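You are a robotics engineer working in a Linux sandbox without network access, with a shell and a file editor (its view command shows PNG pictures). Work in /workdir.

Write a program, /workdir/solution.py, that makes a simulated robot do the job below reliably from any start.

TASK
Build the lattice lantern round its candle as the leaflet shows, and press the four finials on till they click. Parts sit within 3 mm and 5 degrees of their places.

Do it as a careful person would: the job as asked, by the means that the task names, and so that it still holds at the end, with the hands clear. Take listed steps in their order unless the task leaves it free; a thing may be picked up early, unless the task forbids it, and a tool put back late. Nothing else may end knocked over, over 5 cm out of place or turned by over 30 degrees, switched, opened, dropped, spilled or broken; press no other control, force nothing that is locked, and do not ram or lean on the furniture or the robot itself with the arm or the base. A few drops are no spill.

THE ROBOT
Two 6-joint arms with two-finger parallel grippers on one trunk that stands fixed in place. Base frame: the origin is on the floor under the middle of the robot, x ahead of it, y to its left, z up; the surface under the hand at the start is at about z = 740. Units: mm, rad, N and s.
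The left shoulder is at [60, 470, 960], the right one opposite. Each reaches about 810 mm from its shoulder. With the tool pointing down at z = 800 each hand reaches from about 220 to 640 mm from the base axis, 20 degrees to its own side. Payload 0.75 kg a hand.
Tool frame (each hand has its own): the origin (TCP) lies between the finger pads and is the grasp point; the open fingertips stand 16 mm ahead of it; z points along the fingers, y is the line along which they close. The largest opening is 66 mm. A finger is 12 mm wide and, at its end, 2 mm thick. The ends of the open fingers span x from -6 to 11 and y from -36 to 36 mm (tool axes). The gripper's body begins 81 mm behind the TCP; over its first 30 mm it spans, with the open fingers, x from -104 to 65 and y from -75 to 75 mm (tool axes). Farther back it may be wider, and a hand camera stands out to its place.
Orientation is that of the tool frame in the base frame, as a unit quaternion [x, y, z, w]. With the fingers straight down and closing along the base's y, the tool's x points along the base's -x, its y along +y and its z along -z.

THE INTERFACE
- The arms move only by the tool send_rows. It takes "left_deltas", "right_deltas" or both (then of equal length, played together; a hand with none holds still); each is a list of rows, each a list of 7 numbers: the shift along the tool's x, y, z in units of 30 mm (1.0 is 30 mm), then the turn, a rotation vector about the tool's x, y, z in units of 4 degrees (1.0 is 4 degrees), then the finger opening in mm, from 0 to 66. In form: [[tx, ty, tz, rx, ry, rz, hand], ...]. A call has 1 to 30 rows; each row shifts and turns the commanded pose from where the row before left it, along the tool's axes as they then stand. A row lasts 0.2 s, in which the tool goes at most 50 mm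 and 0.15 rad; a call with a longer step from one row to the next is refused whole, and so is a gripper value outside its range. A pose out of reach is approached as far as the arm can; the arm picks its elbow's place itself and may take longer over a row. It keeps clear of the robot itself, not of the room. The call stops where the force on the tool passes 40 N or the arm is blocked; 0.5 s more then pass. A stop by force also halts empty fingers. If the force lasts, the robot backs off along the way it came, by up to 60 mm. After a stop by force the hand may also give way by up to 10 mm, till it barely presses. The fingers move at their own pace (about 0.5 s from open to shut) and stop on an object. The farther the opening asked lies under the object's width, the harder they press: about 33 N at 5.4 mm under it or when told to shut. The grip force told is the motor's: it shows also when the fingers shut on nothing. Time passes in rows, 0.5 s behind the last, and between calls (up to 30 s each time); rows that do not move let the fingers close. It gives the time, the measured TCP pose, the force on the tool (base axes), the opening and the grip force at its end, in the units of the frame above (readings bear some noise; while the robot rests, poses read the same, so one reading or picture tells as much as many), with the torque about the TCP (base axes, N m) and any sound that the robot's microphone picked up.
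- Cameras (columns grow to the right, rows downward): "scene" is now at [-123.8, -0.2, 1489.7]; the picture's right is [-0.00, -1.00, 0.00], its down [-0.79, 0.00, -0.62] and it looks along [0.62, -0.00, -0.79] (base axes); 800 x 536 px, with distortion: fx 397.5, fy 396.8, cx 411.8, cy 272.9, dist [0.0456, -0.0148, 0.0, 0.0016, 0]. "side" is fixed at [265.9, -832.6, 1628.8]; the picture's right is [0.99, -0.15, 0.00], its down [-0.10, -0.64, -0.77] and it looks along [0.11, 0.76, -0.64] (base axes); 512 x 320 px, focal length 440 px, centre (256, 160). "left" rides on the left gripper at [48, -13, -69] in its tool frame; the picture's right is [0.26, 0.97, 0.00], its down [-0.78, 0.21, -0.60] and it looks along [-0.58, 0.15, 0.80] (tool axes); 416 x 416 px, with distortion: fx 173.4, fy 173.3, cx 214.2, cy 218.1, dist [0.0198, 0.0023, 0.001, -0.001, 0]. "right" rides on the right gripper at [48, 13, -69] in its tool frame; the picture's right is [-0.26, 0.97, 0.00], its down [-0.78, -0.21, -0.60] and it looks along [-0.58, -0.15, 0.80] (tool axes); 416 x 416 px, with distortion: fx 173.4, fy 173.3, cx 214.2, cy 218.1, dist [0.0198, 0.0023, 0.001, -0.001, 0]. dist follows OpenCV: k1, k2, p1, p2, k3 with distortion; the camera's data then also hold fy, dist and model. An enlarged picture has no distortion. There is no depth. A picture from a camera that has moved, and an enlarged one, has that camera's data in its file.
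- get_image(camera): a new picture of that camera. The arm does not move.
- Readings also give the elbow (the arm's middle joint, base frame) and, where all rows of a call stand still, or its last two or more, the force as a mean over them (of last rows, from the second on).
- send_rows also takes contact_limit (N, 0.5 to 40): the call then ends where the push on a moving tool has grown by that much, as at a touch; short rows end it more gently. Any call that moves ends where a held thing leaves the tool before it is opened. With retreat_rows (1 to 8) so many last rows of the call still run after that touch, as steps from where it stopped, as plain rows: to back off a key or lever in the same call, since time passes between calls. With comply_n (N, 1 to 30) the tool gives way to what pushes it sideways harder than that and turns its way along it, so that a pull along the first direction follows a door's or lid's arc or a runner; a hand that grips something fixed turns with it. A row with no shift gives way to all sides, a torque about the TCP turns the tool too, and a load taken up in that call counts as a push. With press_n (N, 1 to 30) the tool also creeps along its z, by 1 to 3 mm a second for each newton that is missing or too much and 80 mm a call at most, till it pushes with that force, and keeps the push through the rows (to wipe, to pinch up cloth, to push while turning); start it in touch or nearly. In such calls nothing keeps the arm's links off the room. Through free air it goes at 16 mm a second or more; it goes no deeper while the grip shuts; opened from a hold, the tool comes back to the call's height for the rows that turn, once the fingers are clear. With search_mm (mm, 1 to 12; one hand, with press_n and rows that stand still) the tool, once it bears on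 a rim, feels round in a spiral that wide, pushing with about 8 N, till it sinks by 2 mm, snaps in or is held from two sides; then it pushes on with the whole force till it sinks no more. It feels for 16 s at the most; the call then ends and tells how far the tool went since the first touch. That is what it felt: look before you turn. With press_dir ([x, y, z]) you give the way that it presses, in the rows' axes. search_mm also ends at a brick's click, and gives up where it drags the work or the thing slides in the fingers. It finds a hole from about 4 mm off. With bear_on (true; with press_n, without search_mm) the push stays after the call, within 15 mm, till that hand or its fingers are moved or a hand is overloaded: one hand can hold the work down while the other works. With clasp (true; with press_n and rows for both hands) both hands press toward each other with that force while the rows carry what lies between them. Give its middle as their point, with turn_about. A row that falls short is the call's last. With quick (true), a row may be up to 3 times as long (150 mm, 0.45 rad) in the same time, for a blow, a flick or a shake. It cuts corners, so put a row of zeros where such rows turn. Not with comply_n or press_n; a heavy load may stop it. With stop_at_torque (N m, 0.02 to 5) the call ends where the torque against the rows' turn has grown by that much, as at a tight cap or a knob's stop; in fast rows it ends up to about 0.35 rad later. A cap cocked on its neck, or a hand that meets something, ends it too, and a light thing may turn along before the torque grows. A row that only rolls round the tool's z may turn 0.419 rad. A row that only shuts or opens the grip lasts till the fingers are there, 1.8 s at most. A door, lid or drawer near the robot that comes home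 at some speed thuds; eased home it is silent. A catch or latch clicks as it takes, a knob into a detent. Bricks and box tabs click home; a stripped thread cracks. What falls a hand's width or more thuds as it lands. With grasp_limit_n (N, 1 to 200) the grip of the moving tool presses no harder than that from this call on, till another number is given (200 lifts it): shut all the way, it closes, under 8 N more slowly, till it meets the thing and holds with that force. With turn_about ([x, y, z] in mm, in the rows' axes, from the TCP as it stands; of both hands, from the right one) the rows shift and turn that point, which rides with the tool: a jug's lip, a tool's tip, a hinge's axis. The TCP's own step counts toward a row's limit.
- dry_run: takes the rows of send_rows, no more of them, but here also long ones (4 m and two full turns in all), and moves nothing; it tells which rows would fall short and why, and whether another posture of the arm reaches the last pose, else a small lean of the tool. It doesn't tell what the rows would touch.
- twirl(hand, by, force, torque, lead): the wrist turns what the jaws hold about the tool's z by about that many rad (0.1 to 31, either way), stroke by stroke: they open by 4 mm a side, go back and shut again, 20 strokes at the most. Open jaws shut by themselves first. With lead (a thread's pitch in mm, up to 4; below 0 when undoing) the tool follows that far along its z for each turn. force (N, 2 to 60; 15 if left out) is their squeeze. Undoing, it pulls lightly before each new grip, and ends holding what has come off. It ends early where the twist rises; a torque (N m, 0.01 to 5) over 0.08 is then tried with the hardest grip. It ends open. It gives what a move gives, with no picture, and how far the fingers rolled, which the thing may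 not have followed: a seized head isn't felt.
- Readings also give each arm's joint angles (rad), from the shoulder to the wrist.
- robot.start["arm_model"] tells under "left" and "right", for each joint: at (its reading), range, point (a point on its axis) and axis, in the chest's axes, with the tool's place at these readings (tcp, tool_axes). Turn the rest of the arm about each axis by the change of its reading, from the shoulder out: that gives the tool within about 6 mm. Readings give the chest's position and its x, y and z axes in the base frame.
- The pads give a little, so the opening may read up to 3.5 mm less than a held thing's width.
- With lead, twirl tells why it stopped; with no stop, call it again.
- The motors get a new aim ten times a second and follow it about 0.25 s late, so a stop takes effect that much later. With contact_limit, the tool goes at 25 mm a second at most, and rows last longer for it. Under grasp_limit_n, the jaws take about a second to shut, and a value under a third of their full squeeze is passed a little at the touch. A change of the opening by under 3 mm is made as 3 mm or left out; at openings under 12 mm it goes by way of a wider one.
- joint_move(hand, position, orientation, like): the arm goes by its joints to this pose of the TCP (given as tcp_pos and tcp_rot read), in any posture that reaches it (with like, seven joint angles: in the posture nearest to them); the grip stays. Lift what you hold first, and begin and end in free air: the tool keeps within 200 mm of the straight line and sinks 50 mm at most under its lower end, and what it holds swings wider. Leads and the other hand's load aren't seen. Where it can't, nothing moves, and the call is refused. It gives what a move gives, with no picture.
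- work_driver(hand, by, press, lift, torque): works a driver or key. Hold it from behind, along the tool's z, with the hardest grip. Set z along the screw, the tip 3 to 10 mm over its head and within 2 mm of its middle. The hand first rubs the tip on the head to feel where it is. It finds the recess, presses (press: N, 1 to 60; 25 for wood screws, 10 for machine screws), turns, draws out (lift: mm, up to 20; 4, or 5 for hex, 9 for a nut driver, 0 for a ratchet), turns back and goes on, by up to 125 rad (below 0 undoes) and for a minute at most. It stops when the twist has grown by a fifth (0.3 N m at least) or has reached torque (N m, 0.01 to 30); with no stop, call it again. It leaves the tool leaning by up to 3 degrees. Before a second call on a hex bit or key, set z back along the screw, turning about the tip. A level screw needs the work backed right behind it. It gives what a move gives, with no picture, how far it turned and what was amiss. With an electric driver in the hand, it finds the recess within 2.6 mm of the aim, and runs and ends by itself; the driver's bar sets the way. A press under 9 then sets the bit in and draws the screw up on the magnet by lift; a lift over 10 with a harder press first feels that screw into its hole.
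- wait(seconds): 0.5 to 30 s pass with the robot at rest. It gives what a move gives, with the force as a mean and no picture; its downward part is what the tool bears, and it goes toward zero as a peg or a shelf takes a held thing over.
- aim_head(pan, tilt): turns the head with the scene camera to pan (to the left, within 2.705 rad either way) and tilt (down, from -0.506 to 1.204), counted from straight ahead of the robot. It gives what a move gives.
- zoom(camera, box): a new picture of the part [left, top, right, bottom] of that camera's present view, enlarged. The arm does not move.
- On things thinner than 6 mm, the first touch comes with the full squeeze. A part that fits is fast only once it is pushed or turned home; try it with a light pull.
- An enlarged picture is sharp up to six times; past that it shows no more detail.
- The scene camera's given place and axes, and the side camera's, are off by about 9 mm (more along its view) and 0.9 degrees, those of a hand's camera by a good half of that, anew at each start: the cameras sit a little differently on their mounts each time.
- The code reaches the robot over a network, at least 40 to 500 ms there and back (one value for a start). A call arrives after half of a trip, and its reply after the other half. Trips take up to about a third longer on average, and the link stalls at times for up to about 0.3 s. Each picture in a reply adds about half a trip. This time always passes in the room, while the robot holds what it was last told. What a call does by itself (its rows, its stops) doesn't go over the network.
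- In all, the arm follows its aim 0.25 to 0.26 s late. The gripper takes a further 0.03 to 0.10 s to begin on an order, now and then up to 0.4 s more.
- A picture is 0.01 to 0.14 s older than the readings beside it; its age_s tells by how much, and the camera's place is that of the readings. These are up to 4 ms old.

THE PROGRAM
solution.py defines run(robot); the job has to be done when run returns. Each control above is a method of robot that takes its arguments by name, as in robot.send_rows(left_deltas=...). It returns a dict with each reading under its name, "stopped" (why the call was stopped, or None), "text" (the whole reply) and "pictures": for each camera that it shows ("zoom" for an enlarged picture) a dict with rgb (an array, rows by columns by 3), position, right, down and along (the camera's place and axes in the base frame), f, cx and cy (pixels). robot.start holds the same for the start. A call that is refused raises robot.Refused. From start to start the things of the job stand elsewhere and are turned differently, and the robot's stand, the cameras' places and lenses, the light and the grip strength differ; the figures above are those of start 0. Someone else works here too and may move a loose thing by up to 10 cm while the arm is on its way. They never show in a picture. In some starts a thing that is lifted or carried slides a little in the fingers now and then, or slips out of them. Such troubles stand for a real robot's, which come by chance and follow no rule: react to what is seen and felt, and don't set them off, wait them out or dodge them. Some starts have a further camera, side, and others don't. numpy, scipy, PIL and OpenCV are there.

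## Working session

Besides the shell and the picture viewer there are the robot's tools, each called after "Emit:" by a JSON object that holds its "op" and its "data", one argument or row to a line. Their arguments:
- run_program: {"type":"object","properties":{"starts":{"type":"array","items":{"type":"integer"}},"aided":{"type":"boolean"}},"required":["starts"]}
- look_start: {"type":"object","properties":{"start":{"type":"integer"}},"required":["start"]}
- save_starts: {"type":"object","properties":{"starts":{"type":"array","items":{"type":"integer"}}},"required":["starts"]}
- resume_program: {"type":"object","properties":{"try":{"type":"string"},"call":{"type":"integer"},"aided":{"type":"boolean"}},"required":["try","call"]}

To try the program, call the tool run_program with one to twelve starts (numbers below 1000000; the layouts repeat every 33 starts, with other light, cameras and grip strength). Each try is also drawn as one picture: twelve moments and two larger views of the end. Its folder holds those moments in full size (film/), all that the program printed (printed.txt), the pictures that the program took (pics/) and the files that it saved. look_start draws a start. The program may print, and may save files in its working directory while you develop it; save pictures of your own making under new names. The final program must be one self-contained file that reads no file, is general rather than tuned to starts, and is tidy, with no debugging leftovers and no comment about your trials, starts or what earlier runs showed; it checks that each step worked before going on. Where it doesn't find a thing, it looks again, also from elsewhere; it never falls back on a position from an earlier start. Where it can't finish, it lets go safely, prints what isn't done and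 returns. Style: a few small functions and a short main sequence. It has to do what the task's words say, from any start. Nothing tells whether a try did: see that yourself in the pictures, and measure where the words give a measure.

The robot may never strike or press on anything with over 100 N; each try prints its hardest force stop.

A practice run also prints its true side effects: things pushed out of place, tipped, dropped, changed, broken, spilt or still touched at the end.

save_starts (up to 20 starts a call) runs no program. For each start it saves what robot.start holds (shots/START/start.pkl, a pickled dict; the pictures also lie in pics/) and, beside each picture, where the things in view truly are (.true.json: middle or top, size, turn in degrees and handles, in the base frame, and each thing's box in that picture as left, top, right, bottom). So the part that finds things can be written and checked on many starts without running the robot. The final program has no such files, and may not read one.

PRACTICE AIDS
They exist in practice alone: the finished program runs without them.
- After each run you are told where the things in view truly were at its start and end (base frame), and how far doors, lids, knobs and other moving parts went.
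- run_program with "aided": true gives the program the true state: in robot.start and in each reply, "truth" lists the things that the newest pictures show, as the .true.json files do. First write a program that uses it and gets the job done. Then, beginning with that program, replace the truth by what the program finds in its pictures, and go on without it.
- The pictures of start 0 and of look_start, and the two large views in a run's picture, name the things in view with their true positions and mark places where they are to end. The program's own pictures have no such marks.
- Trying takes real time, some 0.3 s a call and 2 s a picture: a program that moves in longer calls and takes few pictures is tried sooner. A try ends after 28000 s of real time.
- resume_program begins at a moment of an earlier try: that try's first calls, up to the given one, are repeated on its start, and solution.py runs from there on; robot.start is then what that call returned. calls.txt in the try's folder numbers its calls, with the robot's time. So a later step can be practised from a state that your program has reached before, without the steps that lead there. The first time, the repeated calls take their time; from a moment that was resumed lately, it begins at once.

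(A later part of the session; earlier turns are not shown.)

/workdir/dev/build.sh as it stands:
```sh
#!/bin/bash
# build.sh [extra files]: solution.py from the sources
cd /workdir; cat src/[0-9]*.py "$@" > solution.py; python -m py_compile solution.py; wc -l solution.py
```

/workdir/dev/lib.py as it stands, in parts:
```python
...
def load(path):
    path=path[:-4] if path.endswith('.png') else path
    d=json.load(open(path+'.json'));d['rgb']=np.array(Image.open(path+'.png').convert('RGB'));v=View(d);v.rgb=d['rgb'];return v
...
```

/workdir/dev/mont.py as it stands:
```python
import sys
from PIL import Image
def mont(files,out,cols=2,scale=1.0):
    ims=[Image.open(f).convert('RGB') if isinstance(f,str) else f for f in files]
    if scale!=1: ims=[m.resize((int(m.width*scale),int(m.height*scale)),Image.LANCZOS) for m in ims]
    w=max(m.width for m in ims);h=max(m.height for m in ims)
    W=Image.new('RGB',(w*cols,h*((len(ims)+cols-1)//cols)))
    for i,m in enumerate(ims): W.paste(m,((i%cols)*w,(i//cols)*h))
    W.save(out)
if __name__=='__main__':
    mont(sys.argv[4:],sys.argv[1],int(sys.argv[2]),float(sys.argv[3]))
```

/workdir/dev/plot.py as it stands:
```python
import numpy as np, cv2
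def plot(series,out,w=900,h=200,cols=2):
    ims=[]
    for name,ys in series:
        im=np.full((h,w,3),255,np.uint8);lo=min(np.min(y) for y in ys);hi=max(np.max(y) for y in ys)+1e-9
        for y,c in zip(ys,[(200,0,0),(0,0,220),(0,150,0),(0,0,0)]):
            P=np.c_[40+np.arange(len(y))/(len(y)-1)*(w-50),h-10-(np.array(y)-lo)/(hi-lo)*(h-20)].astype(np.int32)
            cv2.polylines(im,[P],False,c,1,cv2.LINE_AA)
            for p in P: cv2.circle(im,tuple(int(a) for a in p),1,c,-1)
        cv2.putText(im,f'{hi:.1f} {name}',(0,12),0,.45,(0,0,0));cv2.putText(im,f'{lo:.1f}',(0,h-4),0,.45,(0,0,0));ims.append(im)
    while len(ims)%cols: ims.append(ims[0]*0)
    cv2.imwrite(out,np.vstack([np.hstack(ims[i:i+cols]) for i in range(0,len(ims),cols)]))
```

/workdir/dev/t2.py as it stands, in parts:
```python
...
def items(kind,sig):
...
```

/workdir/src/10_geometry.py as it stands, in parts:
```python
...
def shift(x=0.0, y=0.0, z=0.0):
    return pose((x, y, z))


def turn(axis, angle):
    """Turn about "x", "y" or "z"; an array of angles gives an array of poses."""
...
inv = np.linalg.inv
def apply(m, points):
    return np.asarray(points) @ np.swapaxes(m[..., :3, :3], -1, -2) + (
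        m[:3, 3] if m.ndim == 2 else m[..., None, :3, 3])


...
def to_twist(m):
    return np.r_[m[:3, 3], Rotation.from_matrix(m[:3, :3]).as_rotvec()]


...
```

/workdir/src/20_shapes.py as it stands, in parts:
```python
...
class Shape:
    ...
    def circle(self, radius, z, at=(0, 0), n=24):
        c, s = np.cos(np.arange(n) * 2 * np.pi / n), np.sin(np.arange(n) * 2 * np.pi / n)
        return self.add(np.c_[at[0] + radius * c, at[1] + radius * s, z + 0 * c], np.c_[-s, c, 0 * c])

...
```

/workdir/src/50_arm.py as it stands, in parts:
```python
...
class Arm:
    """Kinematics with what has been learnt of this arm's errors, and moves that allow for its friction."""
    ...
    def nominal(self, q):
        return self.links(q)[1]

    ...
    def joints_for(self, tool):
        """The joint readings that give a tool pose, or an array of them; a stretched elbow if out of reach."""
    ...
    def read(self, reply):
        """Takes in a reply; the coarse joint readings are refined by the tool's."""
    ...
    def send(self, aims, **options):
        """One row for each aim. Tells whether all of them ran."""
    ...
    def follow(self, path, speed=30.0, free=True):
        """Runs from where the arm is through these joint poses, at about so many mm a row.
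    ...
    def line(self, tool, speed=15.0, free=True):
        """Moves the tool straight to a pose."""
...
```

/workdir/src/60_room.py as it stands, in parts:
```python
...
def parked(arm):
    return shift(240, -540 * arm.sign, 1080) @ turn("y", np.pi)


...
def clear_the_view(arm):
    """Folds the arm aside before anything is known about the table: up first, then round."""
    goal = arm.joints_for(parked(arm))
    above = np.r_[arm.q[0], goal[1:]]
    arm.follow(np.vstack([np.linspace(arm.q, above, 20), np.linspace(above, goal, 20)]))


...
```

View /workdir/pics/a.png

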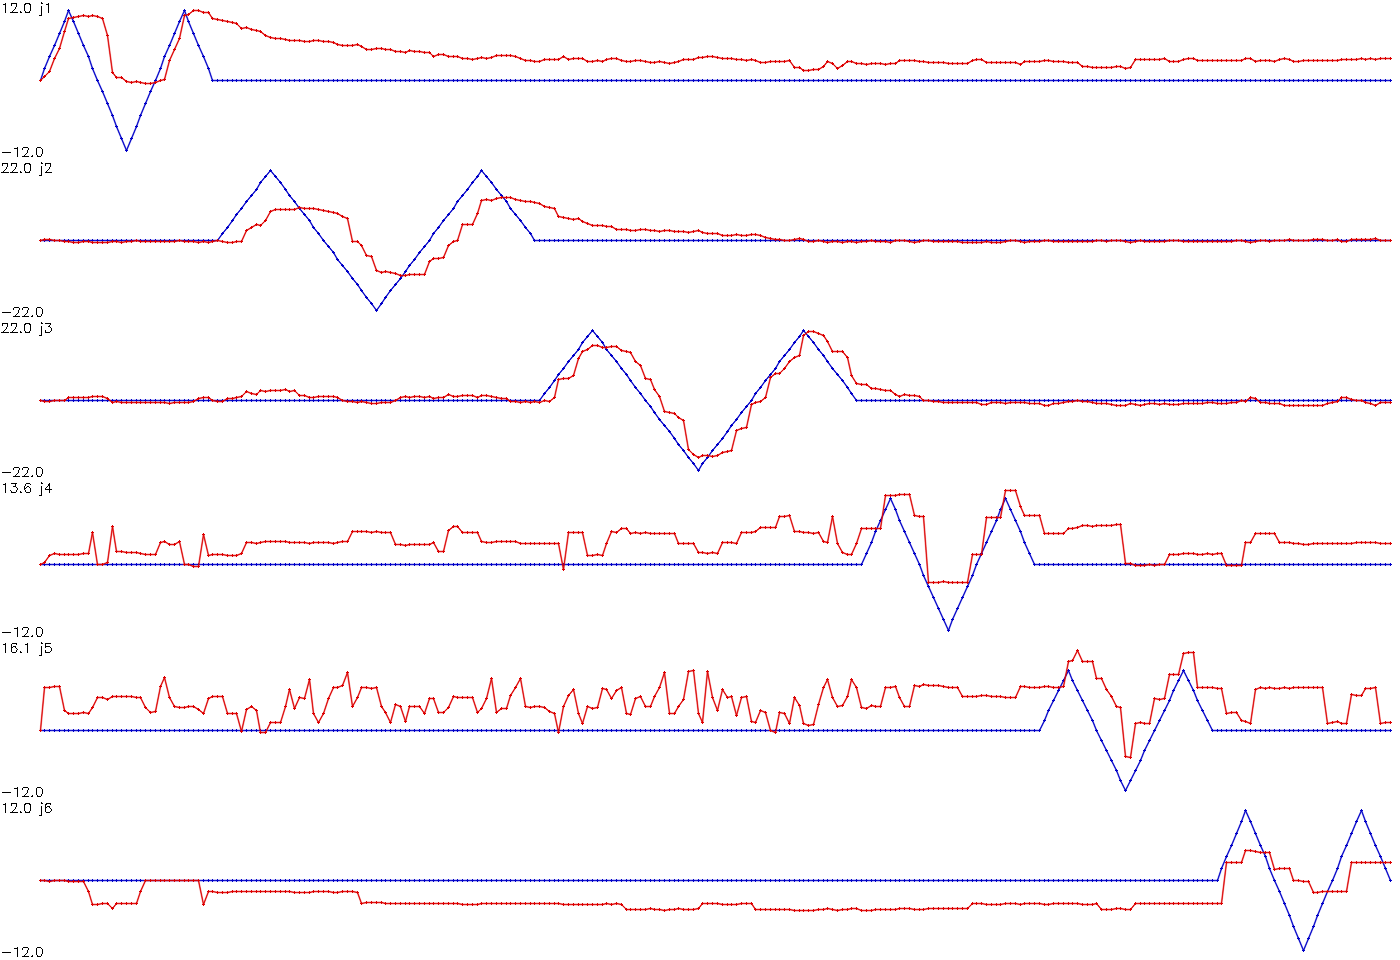

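```bash
cd /workdir; cat > dev/x5.py <<'E'


def run(robot):
    import pickle
    arms = [Arm(robot, side) for side in ("left", "right")]
    for arm in arms:
        clear_the_view(arm)
    log = []
    for arm, goal in ((arms[0], shift(380, 60, 1030) @ turn("z", -0.5) @ turn("y", np.pi - 0.2)),
                      (arms[1], shift(450, 0, 1050) @ turn("z", 0.5) @ turn("y", np.pi - 0.7))):
        q0 = arm.joints_for(goal); q1 = arm.joints_for(shift(z=20) @ goal)
        arm.follow(np.linspace(arm.q, q0, 30))
        def ramp(a, b, n, ease=False):
            s = np.arange(1, n + 1) / n
            s = (1 - np.cos(np.pi * s)) / 2 if ease else s
            return list(a + np.outer(s, b - a))
        def wiggle(amp, n, hold, lo=0.0):
            return [q0 + amp * 1e-3 * (lo + (1 - lo) * (1 - k / n)) * (-1) ** k for k in range(n) for _ in range(hold)] + [q0]
        wr = np.array([0, 0, 0, 10, 12, 10.]); al = np.array([12, 22, 16, 10, 12, 10.])
        S = {"slow": lambda: arm.send(ramp(q1, q0, 25)),
             "ease": lambda: arm.send(ramp(q1, q0, 14, True)),
             "mid": lambda: arm.send(ramp(q1, q0, 6)),
             "fast": lambda: arm.send(ramp(q1, q0, 2)),
             "touch": lambda: arm.send(ramp(q1, q0, 6), contact_limit=30),
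             "wrist": lambda: arm.send(ramp(q1, q0, 6) + wiggle(wr, 14, 1)),
             "all1": lambda: arm.send(ramp(q1, q0, 6) + wiggle(al * 1.5, 20, 1)),
             "all2": lambda: arm.send(ramp(q1, q0, 4) + wiggle(al, 12, 2))}
        for name, f in S.items():
            for k in range(8):
                arm.send(ramp(arm.aim, q1, 4)); up = arm.q - q1
                f(); a = arm.q - q0
                arm.read(robot.wait(seconds=3)); b = arm.q - q0
                log.append((arm.side, name, up, a, b, q0, arm.reply["t"]))
        arm.follow(np.linspace(arm.q, arm.joints_for(parked(arm)), 30))
    pickle.dump(log, open("log.pkl", "wb"))
E
dev/build.sh dev/x5.py
```

```text
1278 solution.py
```

Emit:
{"op": "run_program", "data": {
  "starts": [15]
}}

```text
start 15: the program crashed; ended at 408 s after 151 calls; force stops 0; side effects: none; picture: runs/016_start15/film.png
truly, at the start (base frame, mm): lantern base middle [553.0, -3.0, 754.0], turned 156.0 degrees; brass candle socket middle [367.0, -125.0, 751.0], turned -159.0 degrees; battery candle middle [367.0, 124.0, 774.0], turned -52.0 degrees; grooved post middle [441.0, 145.0, 830.0], turned -90.0 degrees; grooved post middle [497.0, 145.0, 830.0], turned -90.0 degrees; grooved post middle [553.0, 145.0, 830.0], turned -90.0 degrees; grooved post middle [609.0, 145.0, 830.0], turned -90.0 degrees; lattice pane middle [444.0, -180.0, 810.0], turned -90.0 degrees; lattice pane middle [498.0, -180.0, 810.0], turned -90.0 degrees; lattice pane middle [552.0, -180.0, 810.0], turned -90.0 degrees; lattice pane middle [606.0, -180.0, 810.0], turned -90.0 degrees; crown frame middle [620.0, 253.0, 754.0], turned -3.0 degrees; lattice grille middle [373.0, 255.0, 757.0], turned -83.0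 degrees; finial middle [416.0, -281.0, 749.0], turned 144.0 degrees; finial middle [413.0, -330.0, 749.0], turned -32.0 degrees; finial middle [492.0, -294.0, 749.0], turned 94.0 degrees
truly, at the end (base frame, mm): lantern base middle [553.0, -3.0, 754.0], turned 156.0 degrees; brass candle socket middle [367.0, -125.0, 751.0], turned -159.0 degrees; battery candle middle [367.0, 124.0, 774.0], turned -52.0 degrees; grooved post middle [441.0, 145.0, 830.0], turned -90.0 degrees; grooved post middle [497.0, 145.0, 830.0], turned -90.0 degrees; grooved post middle [553.0, 145.0, 830.0], turned -90.0 degrees; grooved post middle [609.0, 145.0, 830.0], turned -90.0 degrees; lattice pane middle [444.0, -180.0, 810.0], turned -90.0 degrees; lattice pane middle [498.0, -180.0, 810.0], turned -90.0 degrees; lattice pane middle [552.0, -180.0, 810.0], turned -90.0 degrees; lattice pane middle [606.0, -180.0, 810.0], turned -90.0 degrees; crown frame middle [620.0, 253.0, 754.0], turned -3.0 degrees; lattice grille middle [373.0, 255.0, 757.0], turned -83.0 degrees; finial middle [416.0, -281.0, 749.0], turned 144.0 degrees; finial middle [413.0, -330.0, 749.0], turned -32.0 degrees; finial middle [492.0, -294.0, 749.0], turned 94.0 degrees
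Traceback (most recent call last):
  File "solution.py", line 1274, in run
    f(); a = arm.q - q0
    ~^^
  File "solution.py", line 1269, in <lambda>
    "all1": lambda: arm.send(ramp(q1, q0, 6) + wiggle(al * 1.5, 20, 1)),
                    ~~~~~~~~^^^^^^^^^^^^^^^^^^^^^^^^^^^^^^^^^^^^^^^^^^^
  File "solution.py", line 708, in send
    self.read(self.robot.send_rows(**{self.side + "_deltas": rows[first:first + 30]}, **options))
              ~~~~~~~~~~~~~~~~~~~~^^^^^^^^^^^^^^^^^^^^^^^^^^^^^^^^^^^^^^^^^^^^^^^^^^^^^^^^^^^^^^
Refused: row 8 steps farther than a row can; nothing moved
```

```bash
cd /workdir/dev; cat > t14.py <<'E'
from t12 import *
log=pickle.load(open(sorted(glob.glob('../runs/*/log.pkl'))[-1],'rb'))
np.set_printoptions(precision=1)
for arm in arms:
  for name in dict.fromkeys(l[1] for l in log):
    L=[l for l in log if l[0]==arm.side and l[1]==name];q0=L[0][5]
    tip=apply(inv(arm.nominal(q0)),arm.nominal(q0)[:3,3]-[0,0,135])
    out=f'{arm.side[0]} {name:6}'
    for c in (3,4):
        E=np.array([l[c] for l in L]);P=apply(arm.nominal(q0+E),[tip])[:,0];P0=arm.nominal(q0+E)[:,:3,3]
        out+=f' | mean {E.mean(0)*1e3} sd {E.std(0)*1e3} tip {P.std(0)} tcp {P0.std(0)}' if c==3 else f' | +3s d {(E-np.array([l[3] for l in L])).mean(0)*1e3}'
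    print(out)
E
python t14.py
```

```text
Traceback (most recent call last):
  File "/workdir/dev/t14.py", line 5, in <module>
    for name in dict.fromkeys(l[1] for l in log):
                ~~~~~~~~~~~~~^^^^^^^^^^^^^^^^^^^
TypeError: unhashable type: 'numpy.ndarray'
```

```bash
cd /workdir; sed -i 's/wiggle(al \* 1.5, 20, 1)/wiggle(al * 1.0, 20, 1)/; s/wiggle(al, 12, 2)/wiggle(al * 0.9, 12, 2)/' dev/x5.py; dev/build.sh dev/x5.py
```

```text
1278 solution.py
```

Emit:
{"op": "run_program", "data": {
  "starts": [15]
}}

```text
start 15: the program ran to its end; ended at 1171 s after 394 calls; force stops 0; side effects: none; picture: runs/017_start15/film.png
truly, at the start (base frame, mm): lantern base middle [553.0, -3.0, 754.0], turned 156.0 degrees; brass candle socket middle [367.0, -125.0, 751.0], turned -159.0 degrees; battery candle middle [367.0, 124.0, 774.0], turned -52.0 degrees; grooved post middle [441.0, 145.0, 830.0], turned -90.0 degrees; grooved post middle [497.0, 145.0, 830.0], turned -90.0 degrees; grooved post middle [553.0, 145.0, 830.0], turned -90.0 degrees; grooved post middle [609.0, 145.0, 830.0], turned -90.0 degrees; lattice pane middle [444.0, -180.0, 810.0], turned -90.0 degrees; lattice pane middle [498.0, -180.0, 810.0], turned -90.0 degrees; lattice pane middle [552.0, -180.0, 810.0], turned -90.0 degrees; lattice pane middle [606.0, -180.0, 810.0], turned -90.0 degrees; crown frame middle [620.0, 253.0, 754.0], turned -3.0 degrees; lattice grille middle [373.0, 255.0, 757.0], turned -83.0 degrees; finial middle [416.0, -281.0, 749.0], turned 144.0 degrees; finial middle [413.0, -330.0, 749.0], turned -32.0 degrees; finial middle [492.0, -294.0, 749.0], turned 94.0 degrees
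truly, at the end (base frame, mm): lantern base middle [553.0, -3.0, 754.0], turned 156.0 degrees; brass candle socket middle [367.0, -125.0, 751.0], turned -159.0 degrees; battery candle middle [367.0, 124.0, 774.0], turned -52.0 degrees; grooved post middle [441.0, 145.0, 830.0], turned -90.0 degrees; grooved post middle [497.0, 145.0, 830.0], turned -90.0 degrees; grooved post middle [553.0, 145.0, 830.0], turned -90.0 degrees; grooved post middle [609.0, 145.0, 830.0], turned -90.0 degrees; lattice pane middle [444.0, -180.0, 810.0], turned -90.0 degrees; lattice pane middle [498.0, -180.0, 810.0], turned -90.0 degrees; lattice pane middle [552.0, -180.0, 810.0], turned -90.0 degrees; lattice pane middle [606.0, -180.0, 810.0], turned -90.0 degrees; crown frame middle [620.0, 253.0, 754.0], turned -3.0 degrees; lattice grille middle [373.0, 255.0, 757.0], turned -83.0 degrees; finial middle [416.0, -281.0, 749.0], turned 144.0 degrees; finial middle [413.0, -330.0, 749.0], turned -32.0 degrees; finial middle [492.0, -294.0, 749.0], turned 94.0 degrees
```

```bash
cd /workdir/dev; python t14.py
```

```text
l slow   | mean [ 2.2  3.6  1.6  3.1 -0.5 -2.7] sd [0.8 1.1 6.  0.7 4.1 1. ] tip [0.3 0.5 1.5] tcp [0.1 0.4 1.5] | +3s d [-0.2 -0.5  1.4  0.1 -0.7  0.1]
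l ease   | mean [ 1.6 -0.8 13.2  3.4 -8.7 -1.5] sd [0.1 1.3 5.1 0.2 2.6 0.7] tip [0.5 0.6 1.4] tcp [0.3 0.4 1.4] | +3s d [-0.1 -0.3  1.5 -0.  -0.6  0.1]
l mid    | mean [  1.9  -4.5  18.5   3.4 -12.9  -0.2] sd [0.2 0.9 5.8 0.2 4.4 0.1] tip [0.4 0.5 1.5] tcp [0.3 0.3 1.5] | +3s d [ 0.1 -0.2  3.   0.1 -1.5  0.1]
l fast   | mean [  2.5  -8.   29.2   3.5 -19.3   0.8] sd [0.4 1.1 6.2 0.3 4.4 0.5] tip [0.6 0.8 2.2] tcp [0.3 0.4 2.2] | +3s d [ 0.3 -0.4  2.8 -0.2 -1.6  0.5]
l touch  | mean [  3.4 -10.4  37.8   3.3 -25.8   1.7] sd [0.1 1.  6.9 0.1 3.7 0.8] tip [0.6 0.8 2. ] tcp [0.4 0.5 2. ] | +3s d [ 0.1 -0.2  1.8 -0.1 -0.5  0.4]
l wrist  | mean [  3.8 -13.8  54.4   4.  -34.5   5.8] sd [0.5 0.7 4.4 1.1 2.1 1. ] tip [0.7 0.7 1.3] tcp [0.5 0.4 1.3] | +3s d [-0.1 -0.2 -0.4  0.2  0.1 -0. ]
l all1   | mean [  7.2 -17.6  69.2   0.1 -44.6  10.1] sd [2.1 2.4 6.7 1.  5.3 2. ] tip [0.8 0.9 1.6] tcp [0.7 0.9 1.6] | +3s d [-0.  -0.1 -0.5  0.1  0.  -0. ]
l all2   | mean [  8.1 -20.4  78.6  -2.4 -51.7   9.7] sd [1.8 5.7 4.9 1.7 2.8 2.3] tip [1.1 1.  2.1] tcp [1.1 0.9 2.1] | +3s d [ 0.1 -0.5 -0.  -0.3 -0.1  0. ]
r slow   | mean [  3.2   4.1 -22.   12.4  19.7  -9.4] sd [2.  2.9 6.1 4.3 5.3 4.4] tip [0.8 0.4 3.4] tcp [0.6 0.8 3.4] | +3s d [-0.3 -0.6  1.8 -0.3 -0.5  0.5]
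r ease   | mean [  0.9   1.3 -28.4  14.1  25.9 -11.6] sd [0.1 0.4 4.7 0.7 2.5 1. ] tip [0.4 0.5 1.5] tcp [0.2 0.3 1.5] | +3s d [-0.  -0.2  1.4  0.  -0.5  0. ]
r mid    | mean [  1.3  -0.3 -24.9  13.7  24.3 -10.3] sd [0.3 0.8 7.9 1.9 3.7 2.8] tip [0.6 1.  2.7] tcp [0.3 0.6 2.7] | +3s d [-0.  -0.1  2.3 -0.3 -0.8  0.4]
r fast   | mean [  0.7  -0.2 -24.9  15.3  23.1 -12.5] sd [0.4 0.4 5.6 1.2 3.3 1.7] tip [0.3 0.6 1.9] tcp [0.2 0.4 1.9] | +3s d [-0.1 -0.3  4.  -0.8 -2.   0.8]
r touch  | mean [  0.4  -1.4 -25.2  14.1  24.5 -11.4] sd [0.3 0.5 4.3 1.7 1.9 2.1] tip [0.4 0.6 1.4] tcp [0.2 0.4 1.4] | +3s d [ 0.  -0.2  2.9 -0.4 -1.1  0.7]
r wrist  | mean [  2.3   2.  -21.8   7.1  23.7  -3.9] sd [0.7 2.4 3.7 1.9 3.  2.7] tip [0.7 0.9 1. ] tcp [0.4 0.8 1. ] | +3s d [ 0.1 -0.  -0.4 -0.  -0.1  0.1]
r all1   | mean [  3.9   1.2 -16.9  13.5  16.8  -6.6] sd [1.4 2.9 4.5 3.2 5.4 3.1] tip [1.  0.9 2.7] tcp [0.8 0.6 2.7] | +3s d [ 0.   0.  -0.9 -0.  -0.  -0.1]
r all2   | mean [ 4.1 -3.7 -8.8 17.4  7.9 -6.5] sd [2.  3.6 2.6 3.5 3.9 4.3] tip [1.3 1.4 1.9] tcp [0.9 1.2 1.9] | +3s d [-0.1 -0.4  0.4  0.7  0.5  0.1]
```

```bash
cd /workdir/dev; cat > t15.py <<'E'
from t12 import *
from plot import plot
log=pickle.load(open(sorted(glob.glob('../runs/*/log.pkl'))[-1],'rb'))
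S=[]
for arm in arms:
    L=[l for l in log if l[0]==arm.side];q0=L[0][5];T0=arm.nominal(q0);q1=arm.joints_for(shift(z=20)@T0);T1=arm.nominal(q1)
    f=lambda q,T:np.r_[(arm.nominal(q)-T)[:3,3],to_twist(arm.nominal(q)@inv(T))[3:]*1e3]
    up=np.array([f(q1+l[2],T1) for l in L]);dn=np.array([f(q0+l[3],T0) for l in L])
    S.append([(f'{arm.side} {n}',[up[:,k],dn[:,k]]) for k,n in enumerate('x y z rx ry rz'.split())])
plot([x for p in zip(*S) for x in p],'/workdir/pics/a.png',w=700,h=150,cols=2)
E
python t15.py
```

```text
(no output)
```

View /workdir/pics/a.png

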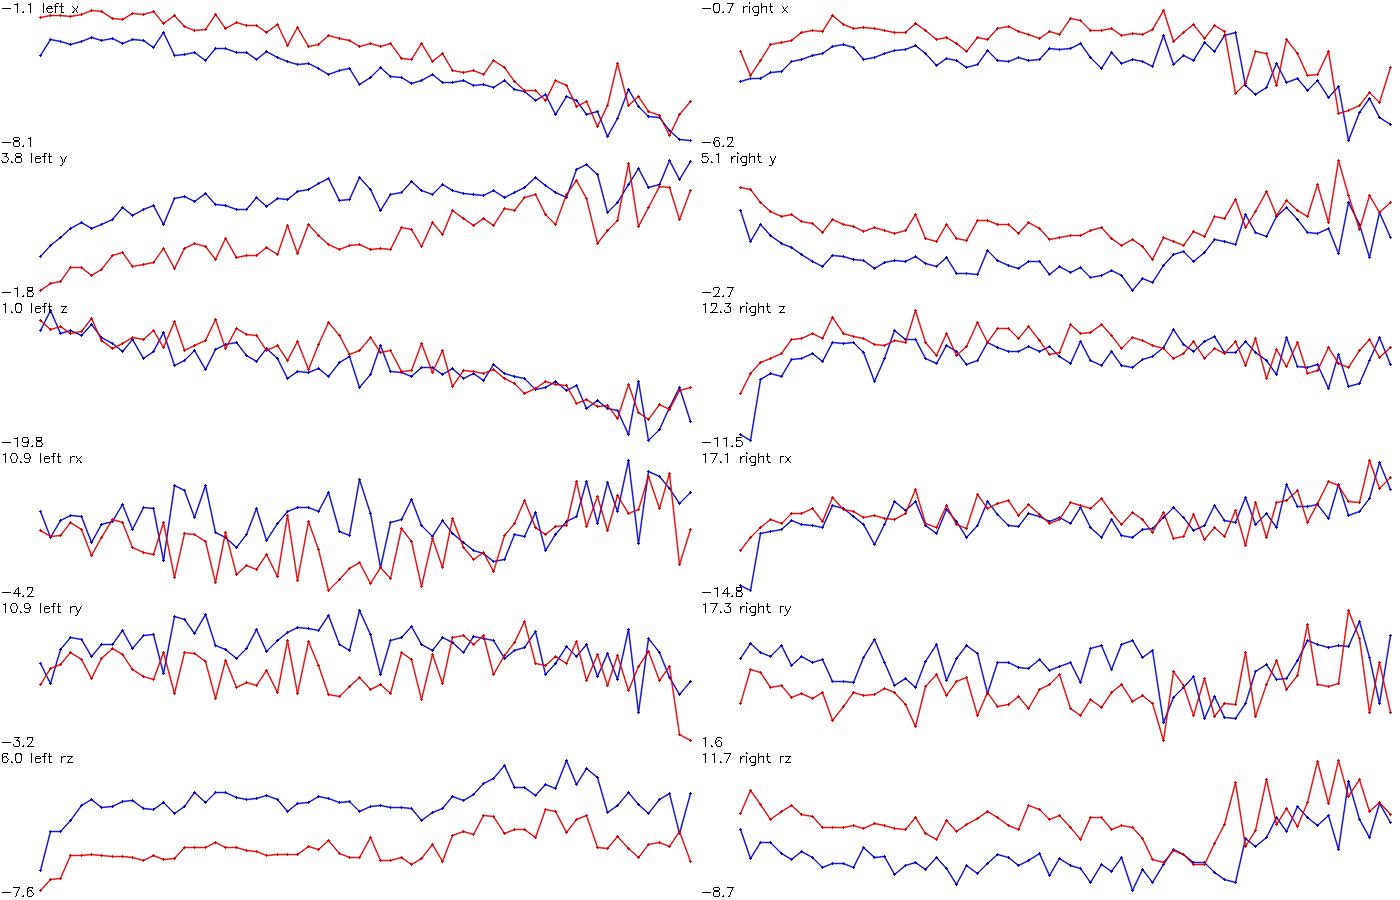

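```bash
cd /workdir/dev; cat > t16.py <<'E'
from t12 import *
from plot import plot
log,mount=pickle.load(open('../runs/013_start45/log.pkl','rb'));arm=arms[0]
def jac(q):
    T=arm.nominal(q);return np.array([np.r_[(m-T)[:3,3]/1000,to_twist(m@inv(T))[3:]] for m in arm.nominal(q+1e-6*np.eye(6))]).T/1e-6
tau=np.array([jac(q).T@np.r_[r.get('left_mean force',r['left_force']),r['left_ft_torque']] for a,q,r,p in log]);lag=np.array([(q-a)*1e3 for a,q,r,p in log])
S=[]
for j in range(6):
    k,c=np.polyfit(lag[:,j],tau[:,j],1);print(j+1,'kp',k*1e3,'zero at',-c/k,'res',np.std(tau[:,j]-k*lag[:,j]-c),np.std(tau[:,j]))
    S.append((f'j{j+1}',[lag[:,j]+c/k,tau[:,j]/k]))
plot(S,'/workdir/pics/a.png',w=700,h=170,cols=2)
E
python t16.py
```

```text
1 kp 16.639703251025363 zero at 0.5225220061092655 res 0.2171870526251317 0.22051550776901968
2 kp -16.688536690502715 zero at -19.87002163044305 res 0.3059820274546147 0.31216075976305263
3 kp 53.16996253539238 zero at 11.527162608676848 res 0.49455649649212 0.5451400366349611
4 kp -7.211854033723681 zero at -3.372440718721466 res 0.07641012329825836 0.07664858889785522
5 kp 29.25048294210292 zero at 4.731269421990997 res 0.35038077061990147 0.37349959818914946
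6 kp -3.23391131045953 zero at 0.4045233978169973 res 0.02009440639039784 0.020233877623403344
```

View /workdir/pics/a.png

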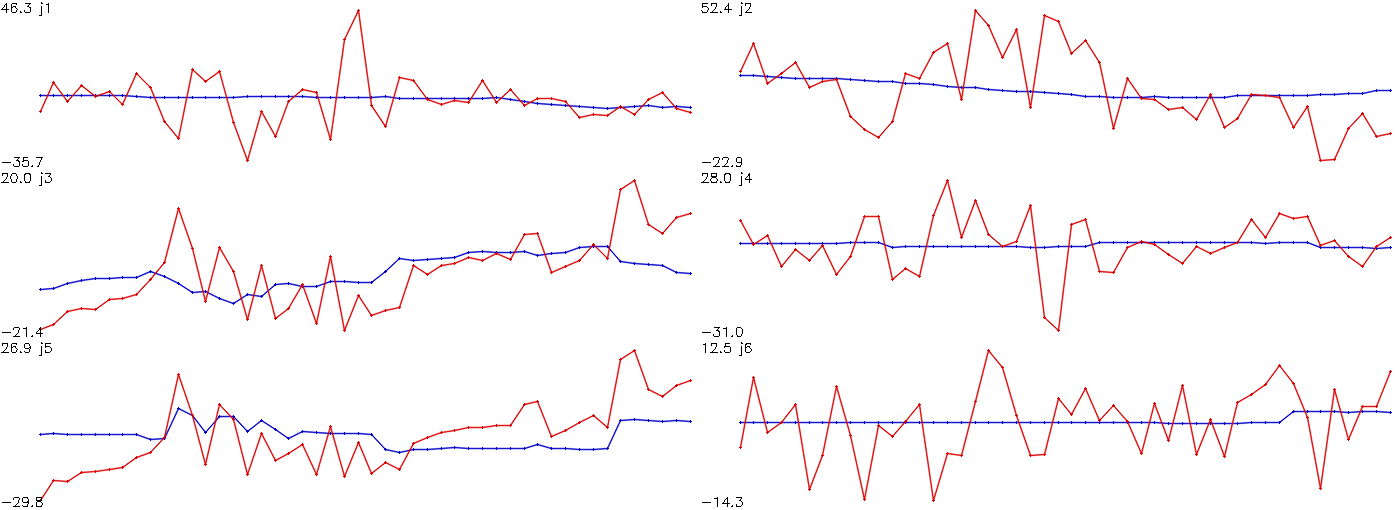

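```bash
cd /workdir; cat > dev/x6.py <<'E'


def run(robot):
    import pickle
    arms = [Arm(robot, side) for side in ("left", "right")]
    for arm in arms:
        clear_the_view(arm)
    log = []; rng = np.random.default_rng(0)
    for arm, goal in ((arms[0], shift(380, 60, 1030) @ turn("z", -0.5) @ turn("y", np.pi - 0.2)),
                      (arms[1], shift(450, 0, 1050) @ turn("z", 0.5) @ turn("y", np.pi - 0.7))):
        q0 = arm.joints_for(goal)
        arm.follow(np.linspace(arm.q, q0, 30))
        for k in range(220):
            size = np.exp(rng.uniform(np.log(3), np.log(50))) * 1e-3
            to = arm.aim + (q0 - arm.aim) * min(0.6, size * 15) + rng.normal(size=6) * size * (rng.random(6) > 0.25)
            n = int(rng.choice([4, 10]))
            s = (1 - np.cos(np.pi * np.arange(1, n + 1) / n)) / 2
            if abs(to - arm.aim).sum() > 0.25: n = 10; s = (1 - np.cos(np.pi * np.arange(1, n + 1) / n)) / 2
            arm.send(list(arm.aim + np.outer(s, to - arm.aim)))
            log.append((arm.side, n, arm.aim.copy(), arm.q.copy(), arm.reply["t"]))
        arm.follow(np.linspace(arm.q, arm.joints_for(parked(arm)), 30))
    pickle.dump(log, open("log.pkl", "wb"))
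E
dev/build.sh dev/x6.py
```

```text
1265 solution.py
```

Emit:
{"op": "run_program", "data": {
  "starts": [15,46]
}}

```text
start 15: the program ran to its end; ended at 944 s after 450 calls; force stops 0; side effects: none; picture: runs/018_start15/film.png
truly, at the start (base frame, mm): lantern base middle [553.0, -3.0, 754.0], turned 156.0 degrees; brass candle socket middle [367.0, -125.0, 751.0], turned -159.0 degrees; battery candle middle [367.0, 124.0, 774.0], turned -52.0 degrees; grooved post middle [441.0, 145.0, 830.0], turned -90.0 degrees; grooved post middle [497.0, 145.0, 830.0], turned -90.0 degrees; grooved post middle [553.0, 145.0, 830.0], turned -90.0 degrees; grooved post middle [609.0, 145.0, 830.0], turned -90.0 degrees; lattice pane middle [444.0, -180.0, 810.0], turned -90.0 degrees; lattice pane middle [498.0, -180.0, 810.0], turned -90.0 degrees; lattice pane middle [552.0, -180.0, 810.0], turned -90.0 degrees; lattice pane middle [606.0, -180.0, 810.0], turned -90.0 degrees; crown frame middle [620.0, 253.0, 754.0], turned -3.0 degrees; lattice grille middle [373.0, 255.0, 757.0], turned -83.0 degrees; finial middle [416.0, -281.0, 749.0], turned 144.0 degrees; finial middle [413.0, -330.0, 749.0], turned -32.0 degrees; finial middle [492.0, -294.0, 749.0], turned 94.0 degrees
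truly, at the end (base frame, mm): lantern base middle [553.0, -3.0, 754.0], turned 156.0 degrees; brass candle socket middle [367.0, -125.0, 751.0], turned -159.0 degrees; battery candle middle [367.0, 124.0, 774.0], turned -52.0 degrees; grooved post middle [441.0, 145.0, 830.0], turned -90.0 degrees; grooved post middle [497.0, 145.0, 830.0], turned -90.0 degrees; grooved post middle [553.0, 145.0, 830.0], turned -90.0 degrees; grooved post middle [609.0, 145.0, 830.0], turned -90.0 degrees; lattice pane middle [444.0, -180.0, 810.0], turned -90.0 degrees; lattice pane middle [498.0, -180.0, 810.0], turned -90.0 degrees; lattice pane middle [552.0, -180.0, 810.0], turned -90.0 degrees; lattice pane middle [606.0, -180.0, 810.0], turned -90.0 degrees; crown frame middle [620.0, 253.0, 754.0], turned -3.0 degrees; lattice grille middle [373.0, 255.0, 757.0], turned -83.0 degrees; finial middle [416.0, -281.0, 749.0], turned 144.0 degrees; finial middle [413.0, -330.0, 749.0], turned -32.0 degrees; finial middle [492.0, -294.0, 749.0], turned 94.0 degrees

start 46: the program ran to its end; ended at 1025 s after 449 calls; force stops 0; side effects: none; picture: runs/018_start46/film.png
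truly, at the start (base frame, mm): lantern base middle [557.0, -69.0, 754.0], turned -173.0 degrees; brass candle socket middle [414.0, -119.0, 751.0], turned 85.0 degrees; battery candle middle [282.0, -308.0, 774.0], turned 107.0 degrees; grooved post middle [391.0, 45.0, 830.0], turned -90.0 degrees; grooved post middle [447.0, 45.0, 830.0], turned -90.0 degrees; grooved post middle [503.0, 45.0, 830.0], turned -90.0 degrees; grooved post middle [559.0, 45.0, 830.0], turned -90.0 degrees; lattice pane middle [394.0, -280.0, 810.0], turned -90.0 degrees; lattice pane middle [448.0, -280.0, 810.0], turned -90.0 degrees; lattice pane middle [502.0, -280.0, 810.0], turned -90.0 degrees; lattice pane middle [556.0, -280.0, 810.0], turned -90.0 degrees; crown frame middle [555.0, 160.0, 755.0], turned -7.0 degrees; lattice grille middle [324.0, 160.0, 757.0], turned -126.0 degrees; finial middle [331.0, -156.0, 749.0], turned 151.0 degrees; finial middle [618.0, -276.0, 749.0], turned 35.0 degrees; finial middle [336.0, -195.0, 749.0], turned -63.0 degrees
truly, at the end (base frame, mm): lantern base middle [557.0, -69.0, 754.0], turned -173.0 degrees; brass candle socket middle [414.0, -119.0, 751.0], turned 85.0 degrees; battery candle middle [282.0, -308.0, 774.0], turned 107.0 degrees; grooved post middle [391.0, 45.0, 830.0], turned -90.0 degrees; grooved post middle [447.0, 45.0, 830.0], turned -90.0 degrees; grooved post middle [503.0, 45.0, 830.0], turned -90.0 degrees; grooved post middle [559.0, 45.0, 830.0], turned -90.0 degrees; lattice pane middle [394.0, -280.0, 810.0], turned -90.0 degrees; lattice pane middle [448.0, -280.0, 810.0], turned -90.0 degrees; lattice pane middle [502.0, -280.0, 810.0], turned -90.0 degrees; lattice pane middle [556.0, -280.0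, 810.0], turned -90.0 degrees; crown frame middle [555.0, 160.0, 755.0], turned -7.0 degrees; lattice grille middle [324.0, 160.0, 757.0], turned -126.0 degrees; finial middle [331.0, -156.0, 749.0], turned 151.0 degrees; finial middle [618.0, -276.0, 749.0], turned 35.0 degrees; finial middle [336.0, -195.0, 749.0], turned -63.0 degrees
```

```bash
cd /workdir/dev; cat > t17.py <<'E'
from lib import *
rows=[]
for f in sorted(glob.glob('../runs/018*/log.pkl')):
  log=pickle.load(open(f,'rb'))
  for side in('left','right'):
    L=[l for l in log if l[0]==side];A=np.array([l[2] for l in L])*1e3;Q=np.array([l[3] for l in L])*1e3;N=np.array([l[1] for l in L])
    k=np.arange(len(A));ims=[]
    B=np.array([np.polyval(np.polyfit(k,(A-Q)[:,j],3),k) for j in range(6)]).T
    print(f[8:19],side,'bias',B[0].round(0),B[-1].round(0))
    for j in range(6):
        im=np.full((220,240,3),255,np.uint8);cv2.line(im,(120,0),(120,220),(200,200,200));cv2.line(im,(0,110),(240,110),(200,200,200))
        for y in(-10,10): cv2.line(im,(0,110+5*y),(240,110+5*y),(230,230,230))
        for x in(-40,-20,20,40): cv2.line(im,(120+2*x,0),(120+2*x,220),(230,230,230))
        x=(A-B)[1:,j]-Q[:-1,j];y=(A-B-Q)[1:,j]
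        for a,b,n in zip(x,y,N[1:]): cv2.circle(im,(int(120+np.clip(a,-58,58)*2),int(110-b*5)),1,(0,0,220) if n==4 else (200,0,0),-1)
        cv2.putText(im,f'{side[0]} j{j+1}',(2,12),0,.45,(0,0,0));cv2.rectangle(im,(0,0),(239,219),(0,0,0));ims.append(im)
    rows.append(np.hstack(ims))
cv2.imwrite('/workdir/pics/a.png',np.vstack(rows))
E
python t17.py
```

```text
018_start15 left bias [-5. -4.  8. -2. -7.  2.] [-3.  0. -5. -3.  2.  5.]
018_start15 right bias [ 1. -1. -0. -2. -6. -4.] [ -4. -15.  10.   3.  -5.  -4.]
018_start46 left bias [-3. -1. -0. -4. -2.  1.] [ -0.   4. -14.  -5.   6.   3.]
018_start46 right bias [ 4.  6.  2. -4. -6.  3.] [-0. -6. 10. -0. -5.  1.]
```

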